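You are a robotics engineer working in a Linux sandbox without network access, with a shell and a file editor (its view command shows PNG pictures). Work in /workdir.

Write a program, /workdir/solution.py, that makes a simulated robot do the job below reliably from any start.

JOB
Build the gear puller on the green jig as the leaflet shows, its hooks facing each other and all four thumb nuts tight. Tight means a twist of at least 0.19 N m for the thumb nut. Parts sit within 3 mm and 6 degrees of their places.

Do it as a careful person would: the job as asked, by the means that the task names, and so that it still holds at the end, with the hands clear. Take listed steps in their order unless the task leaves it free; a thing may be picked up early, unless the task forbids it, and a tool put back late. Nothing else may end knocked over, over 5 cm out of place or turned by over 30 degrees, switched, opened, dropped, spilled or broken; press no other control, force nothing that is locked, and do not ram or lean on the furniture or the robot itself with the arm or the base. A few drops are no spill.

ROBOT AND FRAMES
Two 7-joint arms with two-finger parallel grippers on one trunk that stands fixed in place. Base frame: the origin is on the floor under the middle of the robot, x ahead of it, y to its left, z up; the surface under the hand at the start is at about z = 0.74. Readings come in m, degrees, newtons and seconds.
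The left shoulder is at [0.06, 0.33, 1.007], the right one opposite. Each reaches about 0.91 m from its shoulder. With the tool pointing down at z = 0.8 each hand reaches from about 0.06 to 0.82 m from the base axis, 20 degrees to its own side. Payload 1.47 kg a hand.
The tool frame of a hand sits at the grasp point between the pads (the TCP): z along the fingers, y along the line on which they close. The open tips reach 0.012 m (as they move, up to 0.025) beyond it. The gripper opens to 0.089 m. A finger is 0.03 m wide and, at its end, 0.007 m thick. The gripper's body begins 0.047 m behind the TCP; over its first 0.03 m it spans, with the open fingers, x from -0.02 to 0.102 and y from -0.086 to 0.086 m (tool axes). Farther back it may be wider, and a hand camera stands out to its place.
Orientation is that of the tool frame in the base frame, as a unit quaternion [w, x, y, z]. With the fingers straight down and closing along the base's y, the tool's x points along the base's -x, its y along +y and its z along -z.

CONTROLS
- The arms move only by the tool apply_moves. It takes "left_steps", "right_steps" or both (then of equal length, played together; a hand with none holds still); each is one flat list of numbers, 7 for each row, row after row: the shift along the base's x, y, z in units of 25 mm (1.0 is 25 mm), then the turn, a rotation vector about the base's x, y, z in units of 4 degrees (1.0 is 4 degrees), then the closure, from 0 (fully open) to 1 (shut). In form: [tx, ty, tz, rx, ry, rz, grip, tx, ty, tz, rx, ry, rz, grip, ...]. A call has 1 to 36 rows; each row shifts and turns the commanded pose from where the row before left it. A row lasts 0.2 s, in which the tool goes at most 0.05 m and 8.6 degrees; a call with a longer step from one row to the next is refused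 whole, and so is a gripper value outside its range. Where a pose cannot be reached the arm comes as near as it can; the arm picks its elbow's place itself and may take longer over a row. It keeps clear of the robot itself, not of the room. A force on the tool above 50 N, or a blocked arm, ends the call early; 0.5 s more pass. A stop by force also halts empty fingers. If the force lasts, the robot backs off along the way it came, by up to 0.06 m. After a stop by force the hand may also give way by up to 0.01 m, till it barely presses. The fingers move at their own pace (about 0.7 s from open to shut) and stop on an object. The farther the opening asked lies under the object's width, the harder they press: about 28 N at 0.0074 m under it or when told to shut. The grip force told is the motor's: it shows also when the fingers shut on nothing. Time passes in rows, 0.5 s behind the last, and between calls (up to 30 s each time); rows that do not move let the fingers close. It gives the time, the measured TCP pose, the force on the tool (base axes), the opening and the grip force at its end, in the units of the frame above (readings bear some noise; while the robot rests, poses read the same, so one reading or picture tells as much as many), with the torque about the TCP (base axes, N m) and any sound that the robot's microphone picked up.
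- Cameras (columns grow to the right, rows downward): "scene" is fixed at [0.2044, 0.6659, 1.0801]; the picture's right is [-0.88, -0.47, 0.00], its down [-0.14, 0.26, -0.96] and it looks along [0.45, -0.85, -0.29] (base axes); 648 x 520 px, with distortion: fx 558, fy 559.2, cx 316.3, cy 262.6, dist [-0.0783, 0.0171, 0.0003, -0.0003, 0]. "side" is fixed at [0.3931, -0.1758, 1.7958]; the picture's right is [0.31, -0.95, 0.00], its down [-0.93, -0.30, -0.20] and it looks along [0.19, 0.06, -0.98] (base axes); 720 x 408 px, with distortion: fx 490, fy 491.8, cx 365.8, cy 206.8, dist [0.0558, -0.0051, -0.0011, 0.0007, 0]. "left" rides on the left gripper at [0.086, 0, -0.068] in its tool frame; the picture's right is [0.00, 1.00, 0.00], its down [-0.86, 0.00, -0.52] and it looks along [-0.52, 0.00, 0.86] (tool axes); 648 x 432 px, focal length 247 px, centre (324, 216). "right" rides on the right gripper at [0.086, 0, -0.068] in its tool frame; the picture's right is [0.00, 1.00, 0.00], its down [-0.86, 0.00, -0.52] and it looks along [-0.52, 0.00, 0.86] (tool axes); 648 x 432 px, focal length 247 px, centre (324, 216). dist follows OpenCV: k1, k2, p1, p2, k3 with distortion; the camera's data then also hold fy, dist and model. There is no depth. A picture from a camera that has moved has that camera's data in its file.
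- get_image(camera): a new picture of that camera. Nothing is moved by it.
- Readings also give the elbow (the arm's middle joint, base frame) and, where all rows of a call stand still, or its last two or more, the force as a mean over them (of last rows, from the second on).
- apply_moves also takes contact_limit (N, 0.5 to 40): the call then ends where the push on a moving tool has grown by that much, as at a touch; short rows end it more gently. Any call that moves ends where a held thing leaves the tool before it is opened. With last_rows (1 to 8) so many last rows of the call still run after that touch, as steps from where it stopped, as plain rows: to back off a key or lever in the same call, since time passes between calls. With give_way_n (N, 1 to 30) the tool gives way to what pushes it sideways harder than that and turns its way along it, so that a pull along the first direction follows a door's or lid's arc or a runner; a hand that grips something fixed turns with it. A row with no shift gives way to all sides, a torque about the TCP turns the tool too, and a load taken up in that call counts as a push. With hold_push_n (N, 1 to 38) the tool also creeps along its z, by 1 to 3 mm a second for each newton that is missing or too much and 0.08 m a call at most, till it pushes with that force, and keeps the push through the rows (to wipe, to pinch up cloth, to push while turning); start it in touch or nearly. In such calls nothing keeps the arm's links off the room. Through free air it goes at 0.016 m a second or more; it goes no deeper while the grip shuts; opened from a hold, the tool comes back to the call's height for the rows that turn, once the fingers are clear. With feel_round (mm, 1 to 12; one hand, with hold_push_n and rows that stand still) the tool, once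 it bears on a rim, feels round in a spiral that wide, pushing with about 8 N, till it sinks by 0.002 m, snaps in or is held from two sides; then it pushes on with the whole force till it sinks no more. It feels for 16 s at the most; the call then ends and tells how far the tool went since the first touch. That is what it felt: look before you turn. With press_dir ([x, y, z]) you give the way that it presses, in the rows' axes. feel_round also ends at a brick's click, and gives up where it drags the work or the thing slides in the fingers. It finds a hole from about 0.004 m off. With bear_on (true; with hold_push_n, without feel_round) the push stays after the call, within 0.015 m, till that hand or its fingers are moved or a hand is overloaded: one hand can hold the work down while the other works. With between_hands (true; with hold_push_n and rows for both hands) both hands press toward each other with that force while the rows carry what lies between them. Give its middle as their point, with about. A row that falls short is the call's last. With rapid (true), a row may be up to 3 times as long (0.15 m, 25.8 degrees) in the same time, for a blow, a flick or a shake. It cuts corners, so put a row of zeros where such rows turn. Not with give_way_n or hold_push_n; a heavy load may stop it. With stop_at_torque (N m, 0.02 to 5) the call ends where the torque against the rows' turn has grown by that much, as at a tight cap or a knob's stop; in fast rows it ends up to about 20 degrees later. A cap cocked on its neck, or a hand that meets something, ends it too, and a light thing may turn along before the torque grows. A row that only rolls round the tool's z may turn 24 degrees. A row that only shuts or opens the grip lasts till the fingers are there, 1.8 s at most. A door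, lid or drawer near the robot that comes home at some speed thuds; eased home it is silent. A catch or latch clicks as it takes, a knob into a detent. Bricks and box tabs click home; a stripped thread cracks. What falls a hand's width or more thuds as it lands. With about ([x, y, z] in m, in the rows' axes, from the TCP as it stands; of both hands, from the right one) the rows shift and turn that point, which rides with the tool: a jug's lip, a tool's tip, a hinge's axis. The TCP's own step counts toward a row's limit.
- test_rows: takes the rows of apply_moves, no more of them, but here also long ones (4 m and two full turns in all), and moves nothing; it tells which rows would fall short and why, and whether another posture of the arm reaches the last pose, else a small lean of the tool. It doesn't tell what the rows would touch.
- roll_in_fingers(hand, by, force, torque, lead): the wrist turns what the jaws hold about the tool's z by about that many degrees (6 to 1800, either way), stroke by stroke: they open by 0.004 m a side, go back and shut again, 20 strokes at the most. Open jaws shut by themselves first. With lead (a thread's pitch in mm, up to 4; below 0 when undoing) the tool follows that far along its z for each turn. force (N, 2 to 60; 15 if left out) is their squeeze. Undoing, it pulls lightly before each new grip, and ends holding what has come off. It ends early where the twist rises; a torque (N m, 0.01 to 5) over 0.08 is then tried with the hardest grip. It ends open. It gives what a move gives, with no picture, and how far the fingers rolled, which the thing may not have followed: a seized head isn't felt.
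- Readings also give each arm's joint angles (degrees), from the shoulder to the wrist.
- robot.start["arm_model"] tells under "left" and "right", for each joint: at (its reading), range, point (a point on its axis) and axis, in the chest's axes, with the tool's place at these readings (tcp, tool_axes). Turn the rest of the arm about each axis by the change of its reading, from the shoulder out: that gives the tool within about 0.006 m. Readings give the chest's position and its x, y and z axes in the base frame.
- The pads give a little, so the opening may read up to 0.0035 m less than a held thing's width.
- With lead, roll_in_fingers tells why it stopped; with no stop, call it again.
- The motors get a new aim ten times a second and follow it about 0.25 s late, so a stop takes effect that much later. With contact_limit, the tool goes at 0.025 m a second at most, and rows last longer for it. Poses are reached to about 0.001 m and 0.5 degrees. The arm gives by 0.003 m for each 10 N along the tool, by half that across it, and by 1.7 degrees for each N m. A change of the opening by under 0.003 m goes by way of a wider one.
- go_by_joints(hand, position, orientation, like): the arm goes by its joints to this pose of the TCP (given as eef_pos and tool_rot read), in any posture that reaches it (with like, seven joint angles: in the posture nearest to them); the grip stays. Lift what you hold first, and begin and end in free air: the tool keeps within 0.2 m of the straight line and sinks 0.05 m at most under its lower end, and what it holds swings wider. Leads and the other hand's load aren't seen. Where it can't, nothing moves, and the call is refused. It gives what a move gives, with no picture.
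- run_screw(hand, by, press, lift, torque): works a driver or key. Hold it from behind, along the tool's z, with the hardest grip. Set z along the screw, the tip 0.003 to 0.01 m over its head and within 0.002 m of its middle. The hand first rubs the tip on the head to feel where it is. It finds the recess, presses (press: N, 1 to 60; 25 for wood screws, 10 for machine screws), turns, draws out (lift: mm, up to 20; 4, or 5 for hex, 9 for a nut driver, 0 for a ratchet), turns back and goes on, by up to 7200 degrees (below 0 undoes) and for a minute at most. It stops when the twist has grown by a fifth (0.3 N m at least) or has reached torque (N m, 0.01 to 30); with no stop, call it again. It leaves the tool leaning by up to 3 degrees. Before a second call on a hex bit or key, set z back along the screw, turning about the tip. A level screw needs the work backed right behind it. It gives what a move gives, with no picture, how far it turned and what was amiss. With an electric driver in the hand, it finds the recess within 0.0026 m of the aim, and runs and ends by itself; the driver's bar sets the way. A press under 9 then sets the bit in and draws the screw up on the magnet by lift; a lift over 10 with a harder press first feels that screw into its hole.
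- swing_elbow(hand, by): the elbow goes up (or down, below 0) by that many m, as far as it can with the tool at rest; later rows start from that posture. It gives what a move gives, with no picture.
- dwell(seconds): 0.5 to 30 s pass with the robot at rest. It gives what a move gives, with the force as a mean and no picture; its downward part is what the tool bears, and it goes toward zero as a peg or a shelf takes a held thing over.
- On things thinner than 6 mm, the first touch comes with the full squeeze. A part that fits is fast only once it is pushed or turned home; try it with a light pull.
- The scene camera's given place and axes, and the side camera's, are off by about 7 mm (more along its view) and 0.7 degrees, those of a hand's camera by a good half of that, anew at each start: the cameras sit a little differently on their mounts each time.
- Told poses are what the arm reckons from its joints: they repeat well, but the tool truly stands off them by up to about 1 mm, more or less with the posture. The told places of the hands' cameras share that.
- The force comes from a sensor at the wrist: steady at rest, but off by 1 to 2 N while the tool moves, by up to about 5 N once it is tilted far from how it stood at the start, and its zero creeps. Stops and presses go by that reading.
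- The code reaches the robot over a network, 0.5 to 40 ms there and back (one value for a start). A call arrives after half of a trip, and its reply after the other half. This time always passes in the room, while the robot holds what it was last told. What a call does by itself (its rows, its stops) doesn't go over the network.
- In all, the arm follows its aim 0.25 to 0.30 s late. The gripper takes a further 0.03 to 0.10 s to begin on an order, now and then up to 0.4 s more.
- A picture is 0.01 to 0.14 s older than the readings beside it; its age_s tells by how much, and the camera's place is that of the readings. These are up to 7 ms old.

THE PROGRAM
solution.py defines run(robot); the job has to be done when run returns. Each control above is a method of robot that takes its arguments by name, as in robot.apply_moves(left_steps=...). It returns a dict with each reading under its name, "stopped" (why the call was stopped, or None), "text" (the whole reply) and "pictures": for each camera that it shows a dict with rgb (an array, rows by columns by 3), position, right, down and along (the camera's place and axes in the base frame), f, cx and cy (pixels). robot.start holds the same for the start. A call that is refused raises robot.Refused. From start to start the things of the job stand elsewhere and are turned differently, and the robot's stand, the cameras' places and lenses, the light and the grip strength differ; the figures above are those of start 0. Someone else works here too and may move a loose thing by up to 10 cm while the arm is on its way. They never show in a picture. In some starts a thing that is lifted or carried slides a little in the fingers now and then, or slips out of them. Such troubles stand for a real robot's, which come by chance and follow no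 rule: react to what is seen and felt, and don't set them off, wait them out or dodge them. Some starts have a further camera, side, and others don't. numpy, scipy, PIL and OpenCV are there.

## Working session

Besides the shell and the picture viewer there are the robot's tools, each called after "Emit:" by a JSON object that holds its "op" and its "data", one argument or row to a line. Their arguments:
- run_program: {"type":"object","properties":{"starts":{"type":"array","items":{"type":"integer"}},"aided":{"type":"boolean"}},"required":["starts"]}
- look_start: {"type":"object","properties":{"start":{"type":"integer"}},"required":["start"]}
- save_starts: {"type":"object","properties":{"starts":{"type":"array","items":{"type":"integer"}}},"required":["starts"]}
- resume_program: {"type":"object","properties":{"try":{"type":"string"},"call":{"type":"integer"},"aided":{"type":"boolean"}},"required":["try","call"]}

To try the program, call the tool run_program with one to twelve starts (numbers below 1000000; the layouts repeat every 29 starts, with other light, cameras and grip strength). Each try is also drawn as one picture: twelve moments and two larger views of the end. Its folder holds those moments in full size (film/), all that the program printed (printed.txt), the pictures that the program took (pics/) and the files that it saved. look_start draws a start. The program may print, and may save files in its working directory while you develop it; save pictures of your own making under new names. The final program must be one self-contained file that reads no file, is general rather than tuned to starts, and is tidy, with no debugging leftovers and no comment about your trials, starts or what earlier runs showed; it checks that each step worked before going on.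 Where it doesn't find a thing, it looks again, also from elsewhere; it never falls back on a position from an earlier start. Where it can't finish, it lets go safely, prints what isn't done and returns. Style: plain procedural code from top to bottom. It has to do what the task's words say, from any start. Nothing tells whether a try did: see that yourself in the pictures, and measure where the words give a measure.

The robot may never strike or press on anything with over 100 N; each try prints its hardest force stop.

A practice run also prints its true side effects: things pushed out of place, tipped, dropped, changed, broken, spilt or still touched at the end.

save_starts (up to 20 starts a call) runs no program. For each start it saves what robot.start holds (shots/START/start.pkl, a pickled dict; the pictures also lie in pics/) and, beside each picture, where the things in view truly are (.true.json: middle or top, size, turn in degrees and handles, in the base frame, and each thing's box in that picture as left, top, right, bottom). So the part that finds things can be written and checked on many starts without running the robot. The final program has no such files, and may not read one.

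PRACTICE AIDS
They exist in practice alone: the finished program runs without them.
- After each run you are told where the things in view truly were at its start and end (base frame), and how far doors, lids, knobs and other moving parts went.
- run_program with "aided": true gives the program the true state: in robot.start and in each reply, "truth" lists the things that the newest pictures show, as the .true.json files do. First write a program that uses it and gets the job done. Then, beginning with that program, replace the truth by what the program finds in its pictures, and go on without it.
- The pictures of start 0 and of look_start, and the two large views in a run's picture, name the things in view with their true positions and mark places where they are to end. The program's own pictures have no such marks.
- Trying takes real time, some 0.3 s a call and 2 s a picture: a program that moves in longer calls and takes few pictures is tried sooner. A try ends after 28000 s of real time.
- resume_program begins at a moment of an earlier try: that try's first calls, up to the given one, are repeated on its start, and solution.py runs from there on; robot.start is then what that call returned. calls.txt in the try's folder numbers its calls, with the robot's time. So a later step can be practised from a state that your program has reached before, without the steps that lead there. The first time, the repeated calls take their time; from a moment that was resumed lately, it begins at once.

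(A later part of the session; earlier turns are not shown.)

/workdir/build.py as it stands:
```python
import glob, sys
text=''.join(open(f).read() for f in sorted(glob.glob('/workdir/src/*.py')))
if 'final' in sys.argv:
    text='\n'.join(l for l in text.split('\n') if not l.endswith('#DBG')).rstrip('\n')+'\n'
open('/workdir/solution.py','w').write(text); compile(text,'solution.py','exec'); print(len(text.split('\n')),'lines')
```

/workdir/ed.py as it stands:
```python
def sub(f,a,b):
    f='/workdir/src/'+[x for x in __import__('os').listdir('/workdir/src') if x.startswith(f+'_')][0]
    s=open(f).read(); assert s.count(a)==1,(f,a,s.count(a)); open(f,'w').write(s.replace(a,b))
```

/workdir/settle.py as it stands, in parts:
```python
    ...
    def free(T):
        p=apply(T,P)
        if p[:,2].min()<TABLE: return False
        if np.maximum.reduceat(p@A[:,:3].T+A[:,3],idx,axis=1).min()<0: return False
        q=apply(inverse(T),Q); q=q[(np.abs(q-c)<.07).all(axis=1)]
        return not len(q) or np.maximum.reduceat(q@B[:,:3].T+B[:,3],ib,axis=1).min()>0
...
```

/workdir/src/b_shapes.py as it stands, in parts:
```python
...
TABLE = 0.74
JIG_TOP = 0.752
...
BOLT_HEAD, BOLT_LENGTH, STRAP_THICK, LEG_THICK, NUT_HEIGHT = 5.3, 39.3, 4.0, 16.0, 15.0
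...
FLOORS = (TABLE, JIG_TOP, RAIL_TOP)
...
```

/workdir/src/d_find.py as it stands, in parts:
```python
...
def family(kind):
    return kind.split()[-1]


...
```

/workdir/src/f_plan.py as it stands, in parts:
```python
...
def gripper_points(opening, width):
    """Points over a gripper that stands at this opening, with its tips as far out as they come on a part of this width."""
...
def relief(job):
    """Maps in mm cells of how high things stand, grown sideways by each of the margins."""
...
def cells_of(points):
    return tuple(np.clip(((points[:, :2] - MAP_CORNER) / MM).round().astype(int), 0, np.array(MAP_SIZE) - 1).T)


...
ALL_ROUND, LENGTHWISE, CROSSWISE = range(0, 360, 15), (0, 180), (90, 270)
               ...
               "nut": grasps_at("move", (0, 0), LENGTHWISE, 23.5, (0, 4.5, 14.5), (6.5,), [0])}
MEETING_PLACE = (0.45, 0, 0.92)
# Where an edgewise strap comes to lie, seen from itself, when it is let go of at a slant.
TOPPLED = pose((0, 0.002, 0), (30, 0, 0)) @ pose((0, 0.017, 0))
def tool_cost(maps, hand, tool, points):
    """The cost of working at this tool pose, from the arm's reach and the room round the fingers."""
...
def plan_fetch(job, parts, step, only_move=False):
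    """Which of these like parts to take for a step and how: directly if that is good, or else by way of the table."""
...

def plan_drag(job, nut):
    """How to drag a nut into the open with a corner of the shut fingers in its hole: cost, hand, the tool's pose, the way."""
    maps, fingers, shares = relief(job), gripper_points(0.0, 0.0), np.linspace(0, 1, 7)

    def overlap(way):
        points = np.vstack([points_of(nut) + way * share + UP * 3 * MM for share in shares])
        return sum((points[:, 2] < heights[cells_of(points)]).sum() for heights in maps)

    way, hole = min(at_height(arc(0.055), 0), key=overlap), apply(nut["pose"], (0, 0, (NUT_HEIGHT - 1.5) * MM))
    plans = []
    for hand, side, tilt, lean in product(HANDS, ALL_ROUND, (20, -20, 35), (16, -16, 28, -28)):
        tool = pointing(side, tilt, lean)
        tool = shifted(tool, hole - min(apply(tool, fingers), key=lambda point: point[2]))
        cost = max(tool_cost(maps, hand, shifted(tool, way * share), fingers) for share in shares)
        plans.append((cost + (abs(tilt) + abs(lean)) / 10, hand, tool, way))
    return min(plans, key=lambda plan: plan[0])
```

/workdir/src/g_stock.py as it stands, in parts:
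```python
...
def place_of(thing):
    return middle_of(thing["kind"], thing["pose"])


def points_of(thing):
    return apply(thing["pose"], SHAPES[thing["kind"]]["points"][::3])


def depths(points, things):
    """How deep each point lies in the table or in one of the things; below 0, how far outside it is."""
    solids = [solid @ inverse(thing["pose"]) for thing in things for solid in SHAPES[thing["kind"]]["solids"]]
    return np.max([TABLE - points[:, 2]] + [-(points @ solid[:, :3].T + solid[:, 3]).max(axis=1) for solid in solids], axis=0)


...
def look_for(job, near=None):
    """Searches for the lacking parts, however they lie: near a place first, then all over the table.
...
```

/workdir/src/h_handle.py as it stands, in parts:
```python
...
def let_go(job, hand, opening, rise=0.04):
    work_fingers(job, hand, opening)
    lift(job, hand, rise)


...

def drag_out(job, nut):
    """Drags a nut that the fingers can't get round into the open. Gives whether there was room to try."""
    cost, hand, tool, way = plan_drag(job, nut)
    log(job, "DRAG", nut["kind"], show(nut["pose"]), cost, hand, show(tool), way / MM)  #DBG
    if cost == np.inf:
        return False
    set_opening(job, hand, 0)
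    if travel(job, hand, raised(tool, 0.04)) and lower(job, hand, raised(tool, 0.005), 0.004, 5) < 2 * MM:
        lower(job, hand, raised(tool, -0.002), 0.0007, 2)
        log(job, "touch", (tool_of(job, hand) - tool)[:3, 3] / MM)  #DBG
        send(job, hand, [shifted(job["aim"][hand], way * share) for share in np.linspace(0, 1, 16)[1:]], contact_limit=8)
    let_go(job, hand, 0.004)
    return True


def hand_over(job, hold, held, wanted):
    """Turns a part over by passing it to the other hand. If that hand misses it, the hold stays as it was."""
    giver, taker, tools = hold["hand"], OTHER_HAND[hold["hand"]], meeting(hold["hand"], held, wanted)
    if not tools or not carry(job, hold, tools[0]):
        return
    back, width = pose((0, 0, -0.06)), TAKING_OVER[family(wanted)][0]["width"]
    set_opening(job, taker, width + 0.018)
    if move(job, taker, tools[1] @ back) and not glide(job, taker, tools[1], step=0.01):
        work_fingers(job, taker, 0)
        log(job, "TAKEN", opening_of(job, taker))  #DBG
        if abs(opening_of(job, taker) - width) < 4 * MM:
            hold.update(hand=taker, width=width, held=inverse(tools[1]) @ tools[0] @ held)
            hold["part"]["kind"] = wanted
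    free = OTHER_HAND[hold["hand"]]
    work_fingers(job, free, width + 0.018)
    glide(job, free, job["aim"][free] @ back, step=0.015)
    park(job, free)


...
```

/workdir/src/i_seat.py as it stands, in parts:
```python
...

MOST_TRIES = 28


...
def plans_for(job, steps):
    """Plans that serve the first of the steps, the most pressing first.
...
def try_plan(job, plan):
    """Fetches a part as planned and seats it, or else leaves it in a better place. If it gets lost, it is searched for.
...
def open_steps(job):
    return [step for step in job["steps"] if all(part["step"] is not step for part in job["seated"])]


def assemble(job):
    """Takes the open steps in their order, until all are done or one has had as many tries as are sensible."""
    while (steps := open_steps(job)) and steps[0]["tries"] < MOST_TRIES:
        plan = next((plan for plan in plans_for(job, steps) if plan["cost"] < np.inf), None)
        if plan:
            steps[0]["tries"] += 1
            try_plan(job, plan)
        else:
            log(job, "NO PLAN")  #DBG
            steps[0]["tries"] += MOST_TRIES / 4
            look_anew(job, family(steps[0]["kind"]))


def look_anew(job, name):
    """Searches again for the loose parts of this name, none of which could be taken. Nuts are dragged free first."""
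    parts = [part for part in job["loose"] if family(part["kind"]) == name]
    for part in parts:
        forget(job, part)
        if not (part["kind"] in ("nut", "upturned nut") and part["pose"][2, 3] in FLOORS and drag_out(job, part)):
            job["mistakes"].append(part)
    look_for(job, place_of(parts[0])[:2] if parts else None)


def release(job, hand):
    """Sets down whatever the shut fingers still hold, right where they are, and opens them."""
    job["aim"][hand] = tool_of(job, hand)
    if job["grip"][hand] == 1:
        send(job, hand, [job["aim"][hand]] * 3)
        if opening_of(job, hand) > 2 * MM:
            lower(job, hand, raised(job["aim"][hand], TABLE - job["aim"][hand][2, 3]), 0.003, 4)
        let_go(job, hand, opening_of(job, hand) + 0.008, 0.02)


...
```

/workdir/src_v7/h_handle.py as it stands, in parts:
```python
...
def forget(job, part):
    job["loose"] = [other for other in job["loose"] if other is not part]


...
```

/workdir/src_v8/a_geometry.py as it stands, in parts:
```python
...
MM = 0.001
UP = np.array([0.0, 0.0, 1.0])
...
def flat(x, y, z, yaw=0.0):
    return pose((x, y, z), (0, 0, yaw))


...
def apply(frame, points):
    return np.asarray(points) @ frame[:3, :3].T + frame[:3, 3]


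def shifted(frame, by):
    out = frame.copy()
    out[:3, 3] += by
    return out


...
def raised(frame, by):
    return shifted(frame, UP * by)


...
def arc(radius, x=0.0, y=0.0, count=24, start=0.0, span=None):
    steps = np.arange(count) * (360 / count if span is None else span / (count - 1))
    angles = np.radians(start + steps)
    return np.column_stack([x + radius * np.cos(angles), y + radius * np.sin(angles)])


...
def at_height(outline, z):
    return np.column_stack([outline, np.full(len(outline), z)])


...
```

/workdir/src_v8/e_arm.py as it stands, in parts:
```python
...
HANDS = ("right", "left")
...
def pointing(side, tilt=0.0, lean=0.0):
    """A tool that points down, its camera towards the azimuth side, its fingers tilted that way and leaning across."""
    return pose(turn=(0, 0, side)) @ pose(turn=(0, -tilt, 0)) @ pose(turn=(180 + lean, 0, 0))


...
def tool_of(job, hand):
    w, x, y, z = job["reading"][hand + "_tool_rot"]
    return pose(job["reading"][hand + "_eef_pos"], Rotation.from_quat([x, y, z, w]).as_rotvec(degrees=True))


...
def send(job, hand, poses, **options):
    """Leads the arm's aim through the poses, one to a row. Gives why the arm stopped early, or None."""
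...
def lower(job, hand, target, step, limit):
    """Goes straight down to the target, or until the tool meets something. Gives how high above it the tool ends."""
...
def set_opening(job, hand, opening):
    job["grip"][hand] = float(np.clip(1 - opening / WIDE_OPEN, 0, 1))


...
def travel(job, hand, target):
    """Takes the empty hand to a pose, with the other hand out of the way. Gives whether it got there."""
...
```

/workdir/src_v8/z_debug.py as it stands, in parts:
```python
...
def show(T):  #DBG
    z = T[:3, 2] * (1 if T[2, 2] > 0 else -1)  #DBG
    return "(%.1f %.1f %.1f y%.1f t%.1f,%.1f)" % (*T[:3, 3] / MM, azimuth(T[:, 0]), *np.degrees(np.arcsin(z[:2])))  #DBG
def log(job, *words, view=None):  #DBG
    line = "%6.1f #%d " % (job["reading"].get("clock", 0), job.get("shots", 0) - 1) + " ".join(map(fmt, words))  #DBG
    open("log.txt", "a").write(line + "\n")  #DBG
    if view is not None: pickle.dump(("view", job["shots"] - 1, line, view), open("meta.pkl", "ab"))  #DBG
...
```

```bash
cd /workdir && cp -r src src_v9 && cat > /tmp/e1.py <<'EOF'
from ed import sub
old = open('src/f_plan.py').read()
i = old.index('def plan_drag')
new = old[:i] + '''def plan_drag(job, part):
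    """How to drag a part into the open with a corner of the shut fingers in its hole: cost, hand, the tool's pose, the way."""
    maps, fingers, shares, plans = relief(job), gripper_points(0.0, 0.0), np.linspace(0, 1, 7), []

    def overlap(way):
        points = np.vstack([points_of(part) + way * share + UP * 3 * MM for share in shares])
        return sum((points[:, 2] < heights[cells_of(points)]).mean() for heights in maps)

    for hole in apply(part["pose"], np.array(HOLES[part["kind"]]) * MM):
        way = min((way for way in at_height(arc(0.055), 0) if way @ (hole - place_of(part)) > -0.0001), key=overlap)
        in_the_way = 100 * overlap(way)
        for hand, side, tilt, lean in product(HANDS, ALL_ROUND, (35, -35), (28, -28)):
            tool = pointing(side, tilt, lean)
            tool = shifted(tool, hole - UP * 1.5 * MM - min(apply(tool, fingers), key=lambda point: point[2]))
            cost = max(tool_cost(maps, hand, shifted(tool, way * share), fingers) for share in shares)
            plans.append((cost + in_the_way, hand, tool, way))
    return min(plans, key=lambda plan: plan[0])
'''
open('src/f_plan.py', 'w').write(new)
sub('f', '''MEETING_PLACE = (0.45, 0, 0.92)
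''', '''HOLES = {"nut": [(0, 0, NUT_HEIGHT)], "upturned nut": [(0, 0, NUT_HEIGHT)], "strap": [(x, 0, STRAP_THICK) for x in (27.5, -27.5)]}
MEETING_PLACE = (0.45, 0, 0.92)
''')
old = open('src/h_handle.py').read()
i, j = old.index('def drag_out'), old.index('def hand_over')
new = old[:i] + '''def drag_out(job, part):
    """Drags a part that the fingers can't get round into the open. Gives whether there was room to try."""
    cost, hand, tool, way = plan_drag(job, part)
    log(job, "DRAG", part["kind"], show(part["pose"]), cost, hand, show(tool), way / MM)  #DBG
    if cost == np.inf:
        return False
    set_opening(job, hand, 0)
    if travel(job, hand, raised(tool, 0.04)) and lower(job, hand, raised(tool, 0.005), 0.004, 5) < 2 * MM:
        lower(job, hand, raised(tool, -0.003), 0.0007, 2)
        log(job, "touch", (tool_of(job, hand) - tool)[:3, 3] / MM)  #DBG
        poses = [shifted(job["aim"][hand], way * share) for share in np.r_[0, 0, np.linspace(0, 1, 19)]]
        send(job, hand, poses, hold_push_n=3, press_dir=[0, 0, -1])
        job["aim"][hand] = tool_of(job, hand)
        log(job, "dragged", (tool_of(job, hand) - tool)[:3, 3] / MM, job["reading"]["stopped"])  #DBG
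    let_go(job, hand, 0.004)
    return True


''' + old[j:]
open('src/h_handle.py', 'w').write(new)
sub('i', 'none of which could be taken. Nuts are dragged free first."""', 'none of which could be taken. If they can be, they are dragged free."""')
sub('i', 'part["kind"] in ("nut", "upturned nut") and part["pose"][2, 3] in FLOORS', 'part["kind"] in HOLES and part["pose"][2, 3] in FLOORS')
EOF
python3 /tmp/e1.py && python3 build.py && cat exp_drop3.py && cat /tmp/t5.py; grep -n "def arc" -A6 src/*.py; grep -n "^FLOORS\|^FALLEN" src/*.py
```

```text
1851 lines


import zlib
real_carry = carry
def carry(job, hold, target):
    "practice only: lets go of nuts over the bays, of the yoke over the jig and of far bolts where they stood"
    if "rng" not in job: job["rng"] = np.random.default_rng(zlib.crc32(job["robot"].start["pictures"]["left"]["rgb"].tobytes())); job["forced"] = {}
    rng, hand, kind, J = job["rng"], hold["hand"], hold["part"]["kind"], job["jig"]["pose"]
    n = job["forced"].get(kind, 0); to_jig = np.abs((target - J)[:2, 3]).max() < .09
    if kind == "nut" and to_jig and n < 4 and n <= sum(p["kind"] == "nut" for p in job["seated"]):
        at = apply(J, (rng.uniform(.026, .038), rng.choice([-1, 1]) * rng.uniform(.017, .023), rng.uniform(.04, .055)))
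        tool = shifted(target, at - (target @ hold["held"])[:3, 3])
    elif kind == "yoke" and to_jig and n < 1 and rng.random() < .6:
        tool = shifted(target, (rng.uniform(-.07, 0), rng.uniform(-.05, .05), .012))
    elif kind == "bolt" and place_of(hold["part"])[0] > .8 and n < 1:
        tool = shifted(job["aim"][hand], (rng.uniform(-.008, 0), rng.uniform(-.004, .004), 0))
    else:
        return real_carry(job, hold, target)
    job["forced"][kind] = n + 1
    if not real_carry(job, hold, tool): return False
    work_fingers(job, hand, min(hold["width"] + 0.008, WIDE_OPEN))
    log(job, "FORCED DROP", kind, show(tool_of(job, hand)))
    lift(job, hand, .02)
    work_fingers(job, hand, 0)
    return False
def screw_down(job, hold, place, high):
    "practice only: two turns instead of the whole thread"
    stroke = {**stroke_for(job, hold, place), "high": high}
    twist(job, stroke, stroke["angle"], stroke["pace"], THREAD_PITCH * MM, stop_at_torque=RESISTING)
    place[2, 3] += stroke["high"]
    return True
exec(open('replay.py').read())
get,_=load_run('025_start68'); L=open('runs/025_start68/log.txt').read().split('\n'); job=state_at(L,30,get); job['aim']={h:parking(h) for h in HANDS}
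job['loose']=[]; J=get.jig; S=job['steps']
job['seated']=[{'kind':s['kind'],'pose':J@s['seat'],'step':s} for s in S[:14]]
for kind in ('nut','upturned nut'):
  for x,y in ((35,19),(37,-20),(41,17),(30,-17.5),(28,24),(22,28),(20,18),(38,24),(10,18),(75,-56),(-5,33),(78,18)):
    nut={'kind':kind,'pose':J@flat(x*MM,y*MM,0)}
    job['loose']=[nut]; c0=plan_fetch(job,[nut],S[14])['cost']; job['loose']=[]
    t0=time.time(); cost,hand,tool,way=plan_drag(job,nut); dt=time.time()-t0
    moved={'kind':kind,'pose':shifted(nut['pose'],way)}; job['loose']=[moved]; c1=plan_fetch(job,[moved],S[14])['cost']; job['loose']=[]
    print(kind,x,y,'depth %.1f'%(depths(points_of(nut)+UP*MM,job['seated']).max()/MM),'grasp %.0f'%c0,'drag %.1f'%cost,hand,show(tool),way[:2]/MM,'then %.0f'%c1,'%.1fs'%dt)
src/a_geometry.py:78:def arc(radius, x=0.0, y=0.0, count=24, start=0.0, span=None):
src/a_geometry.py-79-    steps = np.arange(count) * (360 / count if span is None else span / (count - 1))
src/a_geometry.py-80-    angles = np.radians(start + steps)
src/a_geometry.py-81-    return np.column_stack([x + radius * np.cos(angles), y + radius * np.sin(angles)])
src/a_geometry.py-82-
src/a_geometry.py-83-
src/a_geometry.py-84-def oblong(x0, x1, y0, y1):
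src/b_shapes.py:10:FLOORS = (TABLE, JIG_TOP, RAIL_TOP)
src/b_shapes.py:57:FALLEN = {"lying bolt": pose((-0.020, 0, 0.0069), (0, 94.5, 0)) @ flat(0, 0, 0, 30),
```

```bash
cd /workdir && cat >> /tmp/t5.py <<'EOF'
for x,y,yaw in ((30,20,0),(25,-22,10),(10,22,-5),(0,0,90),(35,-66,-26)):
    nut={'kind':'strap','pose':J@flat(x*MM,y*MM,0,yaw)}
    job['loose']=[nut]; c0=plan_fetch(job,[nut],S[9])['cost']; job['loose']=[]
    t0=time.time(); cost,hand,tool,way=plan_drag(job,nut); dt=time.time()-t0
    print('strap',x,y,'depth %.1f'%(depths(points_of(nut)+UP*MM,job['seated']).max()/MM),'grasp %.0f'%c0,'drag %.1f'%cost,hand,show(tool),way[:2]/MM,'%.1fs'%dt)
EOF
python3 /tmp/t5.py
```

```text
nut 35 19 depth -2.5 grasp inf drag 5.6 right (492.5 -17.1 812.3 y-45.0 t43.6,-1.5) [-53.13  14.24] then 41 0.1s
nut 37 -20 depth -1.3 grasp inf drag 10.6 right (506.2 -144.4 812.3 y60.0 t41.3,11.8) [-53.13 -14.24] then 38 0.1s
nut 41 17 depth 0.0 grasp inf drag 19.3 right (498.5 -19.1 812.3 y-45.0 t43.6,-1.5) [-53.13  14.24] then 38 0.1s
nut 30 -17.5 depth -0.8 grasp inf drag 7.7 right (603.7 -88.3 794.6 y0.0 t-30.4,-28.0) [-53.13 -14.24] then 39 0.1s
nut 28 24 depth -1.7 grasp 142 drag 3.9 left (485.5 -12.1 812.3 y-45.0 t43.6,-1.5) [-55.   0.] then 7 0.1s
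nut 22 28 depth -1.3 grasp 149 drag 6.2 right (512.8 -124.6 812.3 y15.0 t21.6,35.8) [-53.13 -14.24] then 3 0.1s
nut 20 18 depth -1.5 grasp 144 drag 5.8 left (477.5 -18.1 812.3 y-45.0 t43.6,-1.5) [-53.13  14.24] then 39 0.1s
nut 38 24 depth -0.8 grasp inf drag 17.8 right (579.8 -158.0 812.3 y105.0 t18.8,37.6) [-55.   0.] then 10 0.1s
nut 10 18 depth -1.5 grasp 127 drag 5.7 right (500.8 -134.6 812.3 y15.0 t21.6,35.8) [-55.   0.] then 3 0.1s
nut 75 -56 depth -4.7 grasp 18 drag 1.6 right (591.3 -227.4 812.3 y30.0 t11.8,41.3) [55.  0.] then 3 0.1s
nut -5 33 depth -3.8 grasp 39 drag 1.6 right (452.5 -62.1 812.3 y45.0 t43.6,1.5) [-53.13 -14.24] then 4 0.1s
nut 78 18 depth 7.5 grasp inf drag 49.0 right (623.6 -165.0 812.3 y45.0 t1.5,43.6) [53.13 14.24] then 4 0.1s
upturned nut 35 19 depth -2.4 grasp inf drag 6.6 right (492.5 -17.1 812.3 y-45.0 t43.6,-1.5) [-53.13  14.24] then 45 0.1s
upturned nut 37 -20 depth -1.4 grasp inf drag 10.6 right (506.2 -144.4 812.3 y60.0 t41.3,11.8) [-53.13 -14.24] then 42 0.1s
upturned nut 41 17 depth 0.0 grasp inf drag 21.1 right (498.5 -19.1 812.3 y-45.0 t43.6,-1.5) [-53.13  14.24] then 42 0.1s
upturned nut 30 -17.5 depth -0.9 grasp inf drag 9.0 right (603.7 -88.3 794.6 y0.0 t-30.4,-28.0) [-53.13 -14.24] then 50 0.1s
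upturned nut 28 24 depth -1.6 grasp 139 drag 4.1 left (485.5 -12.1 812.3 y-45.0 t43.6,-1.5) [-55.   0.] then 9 0.1s
upturned nut 22 28 depth -0.7 grasp 124 drag 6.5 right (512.8 -124.6 812.3 y15.0 t21.6,35.8) [-53.13 -14.24] then 5 0.1s
upturned nut 20 18 depth -1.4 grasp 127 drag 7.4 left (477.5 -18.1 812.3 y-45.0 t43.6,-1.5) [-53.13  14.24] then 55 0.1s
upturned nut 38 24 depth 1.3 grasp inf drag 18.2 right (579.8 -158.0 812.3 y105.0 t18.8,37.6) [-55.   0.] then 10 0.1s
upturned nut 10 18 depth -1.4 grasp 125 drag 6.7 right (500.8 -134.6 812.3 y15.0 t21.6,35.8) [-55.   0.] then 5 0.1s
upturned nut 75 -56 depth -4.7 grasp 38 drag 1.5 right (591.3 -227.4 812.3 y30.0 t11.8,41.3) [55.  0.] then 5 0.1s
upturned nut -5 33 depth -3.8 grasp 68 drag 1.4 right (452.5 -62.1 812.3 y45.0 t43.6,1.5) [-53.13 -14.24] then 5 0.1s
upturned nut 78 18 depth 7.3 grasp inf drag 49.3 right (623.6 -165.0 812.3 y45.0 t1.5,43.6) [53.13 14.24] then 7 0.1s
strap 30 20 depth 1.2 grasp inf drag 42.0 left (460.0 -16.1 801.3 y-45.0 t43.6,-1.5) [-55.   0.] 0.2s
strap 25 -22 depth 1.2 grasp inf drag 33.8 right (571.6 -97.6 783.6 y0.0 t-30.4,-28.0) [-55.   0.] 0.2s
strap 10 22 depth -3.0 grasp inf drag 4.6 left (557.6 -35.8 783.6 y-15.0 t-21.6,35.8) [-55.   0.] 0.2s
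strap 0 0 depth -2.5 grasp 125 drag 7.1 left (457.5 -8.6 801.3 y-45.0 t43.6,-1.5) [-55.   0.] 0.2s
strap 35 -66 depth 3.1 grasp 46 drag 36.8 right (531.0 -205.8 801.3 y0.0 t30.4,28.0) [ -0. -55.] 0.2s
```

```bash
cd /workdir && cat > /tmp/e2.py <<'EOF'
from ed import sub
sub('f', "if way @ (hole - place_of(part)) > -0.0001), key=overlap)", "if way @ (hole - place_of(part)) > -0.0001),\n                  key=lambda way: overlap(way) + way[0] / 5)")
old = open('src/h_handle.py').read()
i, j = old.index('def drag_out'), old.index('def hand_over')
new = old[:i] + '''def drag_out(job, part):
    """Drags a part that the fingers can't get round into the open, and looks where it went. Gives whether this could be tried."""
    if part["kind"] not in HOLES or part["pose"][2, 3] not in (TABLE, JIG_TOP):
        return False
    cost, hand, tool, way = plan_drag({**job, "loose": [other for other in job["loose"] if other is not part]}, part)
    log(job, "DRAG", part["kind"], show(part["pose"]), cost, hand, show(tool), way / MM)  #DBG
    if cost == np.inf:
        return False
    set_opening(job, hand, 0)
    if travel(job, hand, raised(tool, 0.04)) and lower(job, hand, raised(tool, 0.005), 0.004, 5) < 2 * MM:
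        lower(job, hand, raised(tool, -0.003), 0.0007, 2)
        log(job, "touch", (tool_of(job, hand) - tool)[:3, 3] / MM)  #DBG
        poses = [shifted(job["aim"][hand], way * share) for share in np.r_[0, 0, np.linspace(0, 1, 19)]]
        send(job, hand, poses, hold_push_n=3, press_dir=[0, 0, -1])
        job["aim"][hand] = tool_of(job, hand)
        log(job, "dragged", (tool_of(job, hand) - tool)[:3, 3] / MM, job["reading"]["stopped"])  #DBG
    let_go(job, hand, 0.004)
    forget(job, part)
    look_for(job, (place_of(part) + way / 2)[:2])
    return True


''' + old[j:]
open('src/h_handle.py', 'w').write(new)
old = open('src/i_seat.py').read()
i, j = old.index('def assemble'), old.index('def release')
new = old[:i] + '''def assemble(job):
    """Takes the open steps in their order, until all are done or one has had as many tries as are sensible."""
    while (steps := open_steps(job)) and steps[0]["tries"] < MOST_TRIES:
        plan, step = next((plan for plan in plans_for(job, steps) if plan["cost"] < np.inf), None), steps[0]
        if not plan:
            log(job, "NO PLAN")  #DBG
            step["tries"] += 5
            look_anew(job, family(step["kind"]))
        elif plan["cost"] > AWKWARD and step["tries"] < MOST_TRIES / 2 and drag_out(job, plan["part"]):
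            step["tries"] += 3
        else:
            step["tries"] += 1
            try_plan(job, plan)


def look_anew(job, name):
    """Searches again for the loose parts of this name, none of which could be taken, unless one can be dragged free."""
    parts = [part for part in job["loose"] if family(part["kind"]) == name]
    if not any(drag_out(job, part) for part in parts):
        job["mistakes"] += parts
        for part in parts:
            forget(job, part)
        look_for(job, place_of(parts[0])[:2] if parts else None)


''' + old[j:]
open('src/i_seat.py', 'w').write(new)
sub('i', "MOST_TRIES = 28\n", "MOST_TRIES, AWKWARD = 28, 100\n")
EOF
python3 /tmp/e2.py && python3 build.py && python3 /tmp/t5.py | cut -c1-150 | head -14; grep -h "PICK" runs/02[023]_start*/log.txt | awk '{for(i=1;i<=NF;i++) if($i=="True"||$i=="False") print int($(i+1)/10)*10}' | sort -n | uniq -c
```

```text
1858 lines
nut 35 19 depth -2.5 grasp inf drag 5.6 right (492.5 -17.1 812.3 y-45.0 t43.6,-1.5) [-53.13  14.24] then 41 0.1s
nut 37 -20 depth -1.3 grasp inf drag 10.6 right (506.2 -144.4 812.3 y60.0 t41.3,11.8) [-53.13 -14.24] then 38 0.1s
nut 41 17 depth 0.0 grasp inf drag 19.3 right (498.5 -19.1 812.3 y-45.0 t43.6,-1.5) [-53.13  14.24] then 38 0.1s
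nut 30 -17.5 depth -0.8 grasp inf drag 7.7 right (603.7 -88.3 794.6 y0.0 t-30.4,-28.0) [-53.13 -14.24] then 39 0.1s
nut 28 24 depth -1.7 grasp 142 drag 3.9 left (485.5 -12.1 812.3 y-45.0 t43.6,-1.5) [-55.   0.] then 7 0.1s
nut 22 28 depth -1.3 grasp 149 drag 6.2 right (512.8 -124.6 812.3 y15.0 t21.6,35.8) [-53.13 -14.24] then 3 0.1s
nut 20 18 depth -1.5 grasp 144 drag 5.8 left (477.5 -18.1 812.3 y-45.0 t43.6,-1.5) [-53.13  14.24] then 39 0.1s
nut 38 24 depth -0.8 grasp inf drag 17.8 right (579.8 -158.0 812.3 y105.0 t18.8,37.6) [-55.   0.] then 10 0.1s
nut 10 18 depth -1.5 grasp 127 drag 5.7 right (500.8 -134.6 812.3 y15.0 t21.6,35.8) [-55.   0.] then 3 0.1s
nut 75 -56 depth -4.7 grasp 18 drag 1.4 right (546.3 -183.7 812.3 y0.0 t30.4,28.0) [-47.63 -27.5 ] then 4 0.2s
nut -5 33 depth -3.8 grasp 39 drag 1.6 right (452.5 -62.1 812.3 y45.0 t43.6,1.5) [-53.13 -14.24] then 4 0.1s
nut 78 18 depth 7.5 grasp inf drag 49.0 right (623.6 -165.0 812.3 y45.0 t1.5,43.6) [53.13 14.24] then 4 0.1s
upturned nut 35 19 depth -2.4 grasp inf drag 6.6 right (492.5 -17.1 812.3 y-45.0 t43.6,-1.5) [-53.13  14.24] then 45 0.1s
upturned nut 37 -20 depth -1.4 grasp inf drag 10.6 right (506.2 -144.4 812.3 y60.0 t41.3,11.8) [-53.13 -14.24] then 42 0.2s
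    555 0
     38 10
     38 20
     31 30
     10 40
      7 50
      6 60
      3 70
      4 80
```

```bash
cd /workdir && python3 - <<'EOF'
s=open('exp_drop3.py').read()
i,j=s.index('    elif kind == "yoke"'),s.index('    else:\n        return real_carry')
s=s[:i]+s[j:]
s=s.replace('n < 4 and','n < 3 and')
open('exp_drop4.py','w').write(s)
EOF
python3 build.py && cat exp_drop4.py >> solution.py && python3 -c "import ast;ast.parse(open('solution.py').read())"
```

```text
1858 lines
```

Emit:
{"op": "run_program", "data": {
  "starts": [77,78,79,80,81,82],
  "aided": true
}}

```text
start 77: the program ran to its end; ended at 1143 s after 641 calls; force stops 0; side effects: none; picture: runs/028_start77/film.png
truly, at the start (base frame, m): puller bolt middle [0.499, -0.151, 0.76], turned 66.0 degrees; puller bolt middle [0.728, -0.098, 0.76], turned -62.0 degrees; puller bolt middle [0.481, 0.118, 0.76], turned 57.0 degrees; puller bolt middle [0.696, -0.017, 0.76], turned 132.0 degrees; link strap middle [0.544, 0.232, 0.757], turned -86.0 degrees; link strap middle [0.596, 0.234, 0.757], turned -90.0 degrees; link strap middle [0.648, 0.236, 0.757], turned -85.0 degrees; link strap middle [0.7, 0.238, 0.757], turned -88.0 degrees; red puller yoke middle [0.706, 0.078, 0.748], turned -89.0 degrees; puller leg middle [0.616, -0.121, 0.748], turned 94.0 degrees; puller leg middle [0.831, -0.253, 0.748], turned -49.0 degrees; thumb nut middle [0.728, -0.137, 0.748], turned -91.0 degrees; thumb nut middle [0.694, -0.212, 0.748], turned -36.0 degrees; thumb nut middle [0.633, 0.15, 0.748], turned 4.0 degrees; thumb nut middle [0.6, -0.186, 0.748], turned -114.0 degrees; strap rest middle [0.622, 0.235, 0.747], turned 2.0 degrees
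truly, at the end (base frame, m): puller bolt middle [0.59, 0.041, 0.767], turned 81.0 degrees; puller bolt middle [0.59, -0.07, 0.767], turned -30.0 degrees; puller bolt middle [0.64, 0.017, 0.767], turned 23.0 degrees; puller bolt middle [0.64, -0.047, 0.767], turned 147.0 degrees; link strap middle [0.615, 0.029, 0.754], turned -26.0 degrees; link strap middle [0.615, 0.029, 0.774], turned -26.0 degrees; link strap middle [0.615, -0.058, 0.754], turned 26.0 degrees; link strap middle [0.616, -0.058, 0.774], turned 26.0 degrees; red puller yoke middle [0.638, -0.015, 0.764], turned -90.0 degrees; puller leg middle [0.547, 0.037, 0.764], turned 89.0 degrees; puller leg middle [0.547, -0.065, 0.764], turned -90.0 degrees; thumb nut middle [0.64, -0.047, 0.791], turned -162.0 degrees; thumb nut middle [0.59, 0.041, 0.791], turned -165.0 degrees; thumb nut middle [0.607, -0.033, 0.76], turned -8.0 degrees; thumb nut middle [0.64, 0.017, 0.791], turned 106.0 degrees; plumb bob middle [0.492, -0.607, 0.749], turned -86.0 degrees
Not done: these parts aren't in place: nut

start 78: the program ran to its end; ended at 864 s after 441 calls; force stops 0; side effects: none; picture: runs/028_start78/film.png
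truly, at the start (base frame, m): puller bolt middle [0.755, 0.319, 0.76], turned 75.0 degrees; puller bolt middle [0.655, 0.205, 0.76], turned -151.0 degrees; puller bolt middle [0.424, -0.058, 0.76], turned -88.0 degrees; puller bolt middle [0.405, 0.191, 0.76], turned -81.0 degrees; link strap middle [0.462, 0.347, 0.757], turned -113.0 degrees; link strap middle [0.51, 0.325, 0.757], turned -117.0 degrees; link strap middle [0.557, 0.303, 0.757], turned -112.0 degrees; link strap middle [0.604, 0.281, 0.757], turned -115.0 degrees; red puller yoke middle [0.74, 0.188, 0.748], turned 177.0 degrees; puller leg middle [0.698, -0.083, 0.748], turned 92.0 degrees; puller leg middle [0.665, -0.259, 0.748], turned -95.0 degrees; thumb nut middle [0.491, -0.175, 0.748], turned 118.0 degrees; thumb nut middle [0.748, -0.174, 0.748], turned -164.0 degrees; thumb nut middle [0.471, 0.109, 0.748], turned 107.0 degrees; thumb nut middle [0.711, 0.029, 0.748], turned 3.0 degrees; strap rest middle [0.533, 0.314, 0.747], turned -25.0 degrees
truly, at the end (base frame, m): puller bolt middle [0.64, 0.003, 0.767], turned 22.0 degrees; puller bolt middle [0.59, 0.091, 0.767], turned -150.0 degrees; puller bolt middle [0.59, -0.021, 0.767], turned -90.0 degrees; puller bolt middle [0.64, 0.067, 0.767], turned -96.0 degrees; link strap middle [0.615, -0.009, 0.754], turned -154.0 degrees; link strap middle [0.615, 0.079, 0.754], turned 154.0 degrees; link strap middle [0.615, -0.009, 0.774], turned -154.0 degrees; link strap middle [0.615, 0.079, 0.774], turned 154.0 degrees; red puller yoke middle [0.638, 0.035, 0.764], turned -90.0 degrees; puller leg middle [0.547, 0.087, 0.764], turned 90.0 degrees; puller leg middle [0.547, -0.018, 0.764], turned -89.0 degrees; thumb nut middle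 [0.64, 0.067, 0.791], turned -23.0 degrees; thumb nut middle [0.607, 0.055, 0.76], turned 161.0 degrees; thumb nut middle [0.64, 0.003, 0.791], turned -64.0 degrees; thumb nut middle [0.606, 0.013, 0.76], turned 28.0 degrees; plumb bob middle [0.492, -0.557, 0.749], turned -86.0 degrees
Not done: these parts aren't in place: nut, nut

start 79: the program ran to its end; ended at 1605 s after 866 calls; force stops 0; side effects: none; picture: runs/028_start79/film.png
truly, at the start (base frame, m): puller bolt middle [0.769, 0.078, 0.76], turned -63.0 degrees; puller bolt middle [0.401, 0.155, 0.76], turned -80.0 degrees; puller bolt middle [0.592, 0.09, 0.76], turned 90.0 degrees; puller bolt middle [0.566, 0.198, 0.76], turned 57.0 degrees; link strap middle [0.627, 0.242, 0.757], turned -90.0 degrees; link strap middle [0.679, 0.24, 0.757], turned -94.0 degrees; link strap middle [0.731, 0.238, 0.757], turned -89.0 degrees; link strap middle [0.783, 0.236, 0.757], turned -92.0 degrees; red puller yoke middle [0.742, -0.048, 0.748], turned -34.0 degrees; puller leg middle [0.665, -0.211, 0.748], turned 126.0 degrees; puller leg middle [0.797, -0.285, 0.748], turned 180.0 degrees; thumb nut middle [0.607, -0.284, 0.748], turned 161.0 degrees; thumb nut middle [0.577, -0.166, 0.748], turned -75.0 degrees; thumb nut middle [0.402, -0.003, 0.748], turned 158.0 degrees; thumb nut middle [0.56, -0.118, 0.748], turned 3.0 degrees; brass ferrule middle [0.568, 0.395, 0.747], turned -90.0 degrees
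truly, at the end (base frame, m): puller bolt middle [0.59, -0.071, 0.767], turned -91.0 degrees; puller bolt middle [0.64, 0.017, 0.767], turned -95.0 degrees; puller bolt middle [0.64, -0.047, 0.767], turned 88.0 degrees; puller bolt middle [0.59, 0.041, 0.767], turned 22.0 degrees; link strap middle [0.615, -0.059, 0.754], turned 26.0 degrees; link strap middle [0.615, 0.03, 0.774], turned -26.0 degrees; link strap middle [0.615, 0.029, 0.754], turned -26.0 degrees; link strap middle [0.615, -0.059, 0.774], turned -153.0 degrees; red puller yoke middle [0.639, -0.014, 0.764], turned -89.0 degrees; puller leg middle [0.547, 0.037, 0.764], turned 89.0 degrees; puller leg middle [0.547, -0.067, 0.764], turned -89.0 degrees; thumb nut middle [0.64, 0.017, 0.791], turned 38.0 degrees; thumb nut middle [0.616, -0.033, 0.76], turned -51.0 degrees; thumb nut middle [0.64, -0.047, 0.791], turned -124.0 degrees; thumb nut middle [0.59, 0.041, 0.791], turned -164.0 degrees; plumb bob middle [0.492, -0.607, 0.749], turned -86.0 degrees
Not done: these parts aren't in place: nut

start 80: the program ran to its end; ended at 1231 s after 681 calls; force stops 0; side effects: none; picture: runs/028_start80/film.png
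truly, at the start (base frame, m): puller bolt middle [0.669, -0.023, 0.76], turned -53.0 degrees; puller bolt middle [0.589, 0.073, 0.76], turned 168.0 degrees; puller bolt middle [0.588, 0.116, 0.76], turned -65.0 degrees; puller bolt middle [0.598, 0.04, 0.76], turned 118.0 degrees; link strap middle [0.454, 0.195, 0.757], turned -69.0 degrees; link strap middle [0.503, 0.212, 0.757], turned -73.0 degrees; link strap middle [0.552, 0.229, 0.757], turned -68.0 degrees; link strap middle [0.601, 0.246, 0.757], turned -71.0 degrees; red puller yoke middle [0.338, 0.044, 0.748], turned -156.0 degrees; puller leg middle [0.596, -0.224, 0.748], turned 93.0 degrees; puller leg middle [0.667, -0.432, 0.748], turned 104.0 degrees; thumb nut middle [0.457, -0.107, 0.748], turned -40.0 degrees; thumb nut middle [0.736, -0.19, 0.748], turned -21.0 degrees; thumb nut middle [0.545, 0.115, 0.748], turned 92.0 degrees; thumb nut middle [0.493, -0.33, 0.748], turned 171.0 degrees; strap rest middle [0.527, 0.221, 0.747], turned 19.0 degrees
truly, at the end (base frame, m): puller bolt middle [0.59, -0.121, 0.767], turned -90.0 degrees; puller bolt middle [0.64, -0.033, 0.767], turned 142.0 degrees; puller bolt middle [0.64, -0.097, 0.767], turned -96.0 degrees; puller bolt middle [0.59, -0.009, 0.767], turned 81.0 degrees; link strap middle [0.616, -0.021, 0.754], turned -26.0 degrees; link strap middle [0.615, -0.021, 0.774], turned -26.0 degrees; link strap middle [0.615, -0.109, 0.754], turned 25.0 degrees; link strap middle [0.615, -0.109, 0.774], turned 26.0 degrees; red puller yoke middle [0.639, -0.065, 0.764], turned -91.0 degrees; puller leg middle [0.547, -0.013, 0.764], turned 89.0 degrees; puller leg middle [0.546, -0.117, 0.764], turned -89.0 degrees; thumb nut middle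 [0.64, -0.097, 0.791], turned -11.0 degrees; thumb nut middle [0.59, -0.009, 0.791], turned 53.0 degrees; thumb nut middle [0.609, -0.045, 0.76], turned 98.0 degrees; brass ferrule middle [0.54, 0.4, 0.747], turned -90.0 degrees; plumb bob middle [0.492, -0.657, 0.749], turned -86.0 degrees
Not done: these parts aren't in place: nut

start 81: the program ran to its end; ended at 1457 s after 786 calls; force stops 0; side effects: none; picture: runs/028_start81/film.png
truly, at the start (base frame, m): puller bolt middle [0.879, 0.291, 0.76], turned -82.0 degrees; puller bolt middle [0.428, 0.052, 0.76], turned 150.0 degrees; puller bolt middle [0.707, 0.031, 0.76], turned -67.0 degrees; puller bolt middle [0.605, 0.183, 0.76], turned -48.0 degrees; link strap middle [0.432, 0.268, 0.757], turned -92.0 degrees; link strap middle [0.484, 0.265, 0.757], turned -96.0 degrees; link strap middle [0.536, 0.262, 0.757], turned -91.0 degrees; link strap middle [0.588, 0.258, 0.757], turned -94.0 degrees; red puller yoke middle [0.691, 0.229, 0.748], turned 8.0 degrees; puller leg middle [0.656, -0.06, 0.748], turned 76.0 degrees; puller leg middle [0.687, -0.158, 0.748], turned 8.0 degrees; thumb nut middle [0.567, -0.152, 0.748], turned 137.0 degrees; thumb nut middle [0.46, 0.004, 0.748], turned -146.0 degrees; thumb nut middle [0.507, -0.06, 0.748], turned 16.0 degrees; thumb nut middle [0.553, -0.065, 0.748], turned -105.0 degrees; strap rest middle [0.51, 0.263, 0.747], turned -4.0 degrees
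truly, at the end (base frame, m): puller bolt middle [0.59, 0.029, 0.767], turned -149.0 degrees; puller bolt middle [0.64, 0.117, 0.767], turned 142.0 degrees; puller bolt middle [0.59, 0.142, 0.767], turned -90.0 degrees; puller bolt middle [0.64, 0.053, 0.767], turned -38.0 degrees; link strap middle [0.615, 0.13, 0.754], turned -26.0 degrees; link strap middle [0.615, 0.041, 0.774], turned 26.0 degrees; link strap middle [0.615, 0.041, 0.754], turned 26.0 degrees; link strap middle [0.615, 0.13, 0.774], turned -26.0 degrees; red puller yoke middle [0.639, 0.085, 0.764], turned -90.0 degrees; puller leg middle [0.547, 0.138, 0.764], turned 90.0 degrees; puller leg middle [0.546, 0.033, 0.764], turned -88.0 degrees; thumb nut middle [0.601, 0.067, 0.763], turned -167.0 degrees; thumb nut middle [0.64, 0.053, 0.791], turned 43.0 degrees; thumb nut middle [0.64, 0.117, 0.791], turned -6.0 degrees; thumb nut middle [0.607, 0.106, 0.76], turned -78.0 degrees; plumb bob middle [0.492, -0.507, 0.749], turned -86.0 degrees
Not done: these parts aren't in place: nut, nut

start 82: the program ran to its end; ended at 1151 s after 617 calls; force stops 0; side effects: none; picture: runs/028_start82/film.png
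truly, at the start (base frame, m): puller bolt middle [0.603, 0.138, 0.76], turned -16.0 degrees; puller bolt middle [0.442, -0.098, 0.76], turned -14.0 degrees; puller bolt middle [0.376, -0.141, 0.76], turned -81.0 degrees; puller bolt middle [0.561, 0.152, 0.76], turned -143.0 degrees; link strap middle [0.504, 0.228, 0.757], turned -80.0 degrees; link strap middle [0.556, 0.235, 0.757], turned -84.0 degrees; link strap middle [0.607, 0.242, 0.757], turned -79.0 degrees; link strap middle [0.659, 0.249, 0.757], turned -82.0 degrees; red puller yoke middle [0.686, 0.085, 0.748], turned 5.0 degrees; puller leg middle [0.689, -0.271, 0.748], turned 130.0 degrees; puller leg middle [0.749, -0.148, 0.748], turned 164.0 degrees; thumb nut middle [0.461, -0.27, 0.748], turned 151.0 degrees; thumb nut middle [0.753, -0.043, 0.748], turned 178.0 degrees; thumb nut middle [0.537, -0.244, 0.748], turned 148.0 degrees; thumb nut middle [0.588, -0.2, 0.748], turned 10.0 degrees; strap rest middle [0.582, 0.238, 0.747], turned 8.0 degrees
truly, at the end (base frame, m): puller bolt middle [0.64, -0.097, 0.767], turned -34.0 degrees; puller bolt middle [0.59, -0.121, 0.767], turned -29.0 degrees; puller bolt middle [0.59, -0.009, 0.767], turned -90.0 degrees; puller bolt middle [0.64, -0.033, 0.767], turned -158.0 degrees; link strap middle [0.615, -0.02, 0.754], turned -26.0 degrees; link strap middle [0.615, -0.021, 0.774], turned -26.0 degrees; link strap middle [0.615, -0.109, 0.754], turned 26.0 degrees; link strap middle [0.615, -0.109, 0.774], turned -154.0 degrees; red puller yoke middle [0.64, -0.065, 0.764], turned -90.0 degrees; puller leg middle [0.547, -0.013, 0.764], turned 89.0 degrees; puller leg middle [0.547, -0.117, 0.764], turned -89.0 degrees; thumb nut middle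 [0.64, -0.097, 0.791], turned 2.0 degrees; thumb nut middle [0.617, -0.045, 0.76], turned 172.0 degrees; thumb nut middle [0.64, -0.033, 0.791], turned 2.0 degrees; thumb nut middle [0.607, -0.083, 0.76], turned 68.0 degrees; plumb bob middle [0.492, -0.657, 0.749], turned -86.0 degrees
Not done: these parts aren't in place: nut, nut
```

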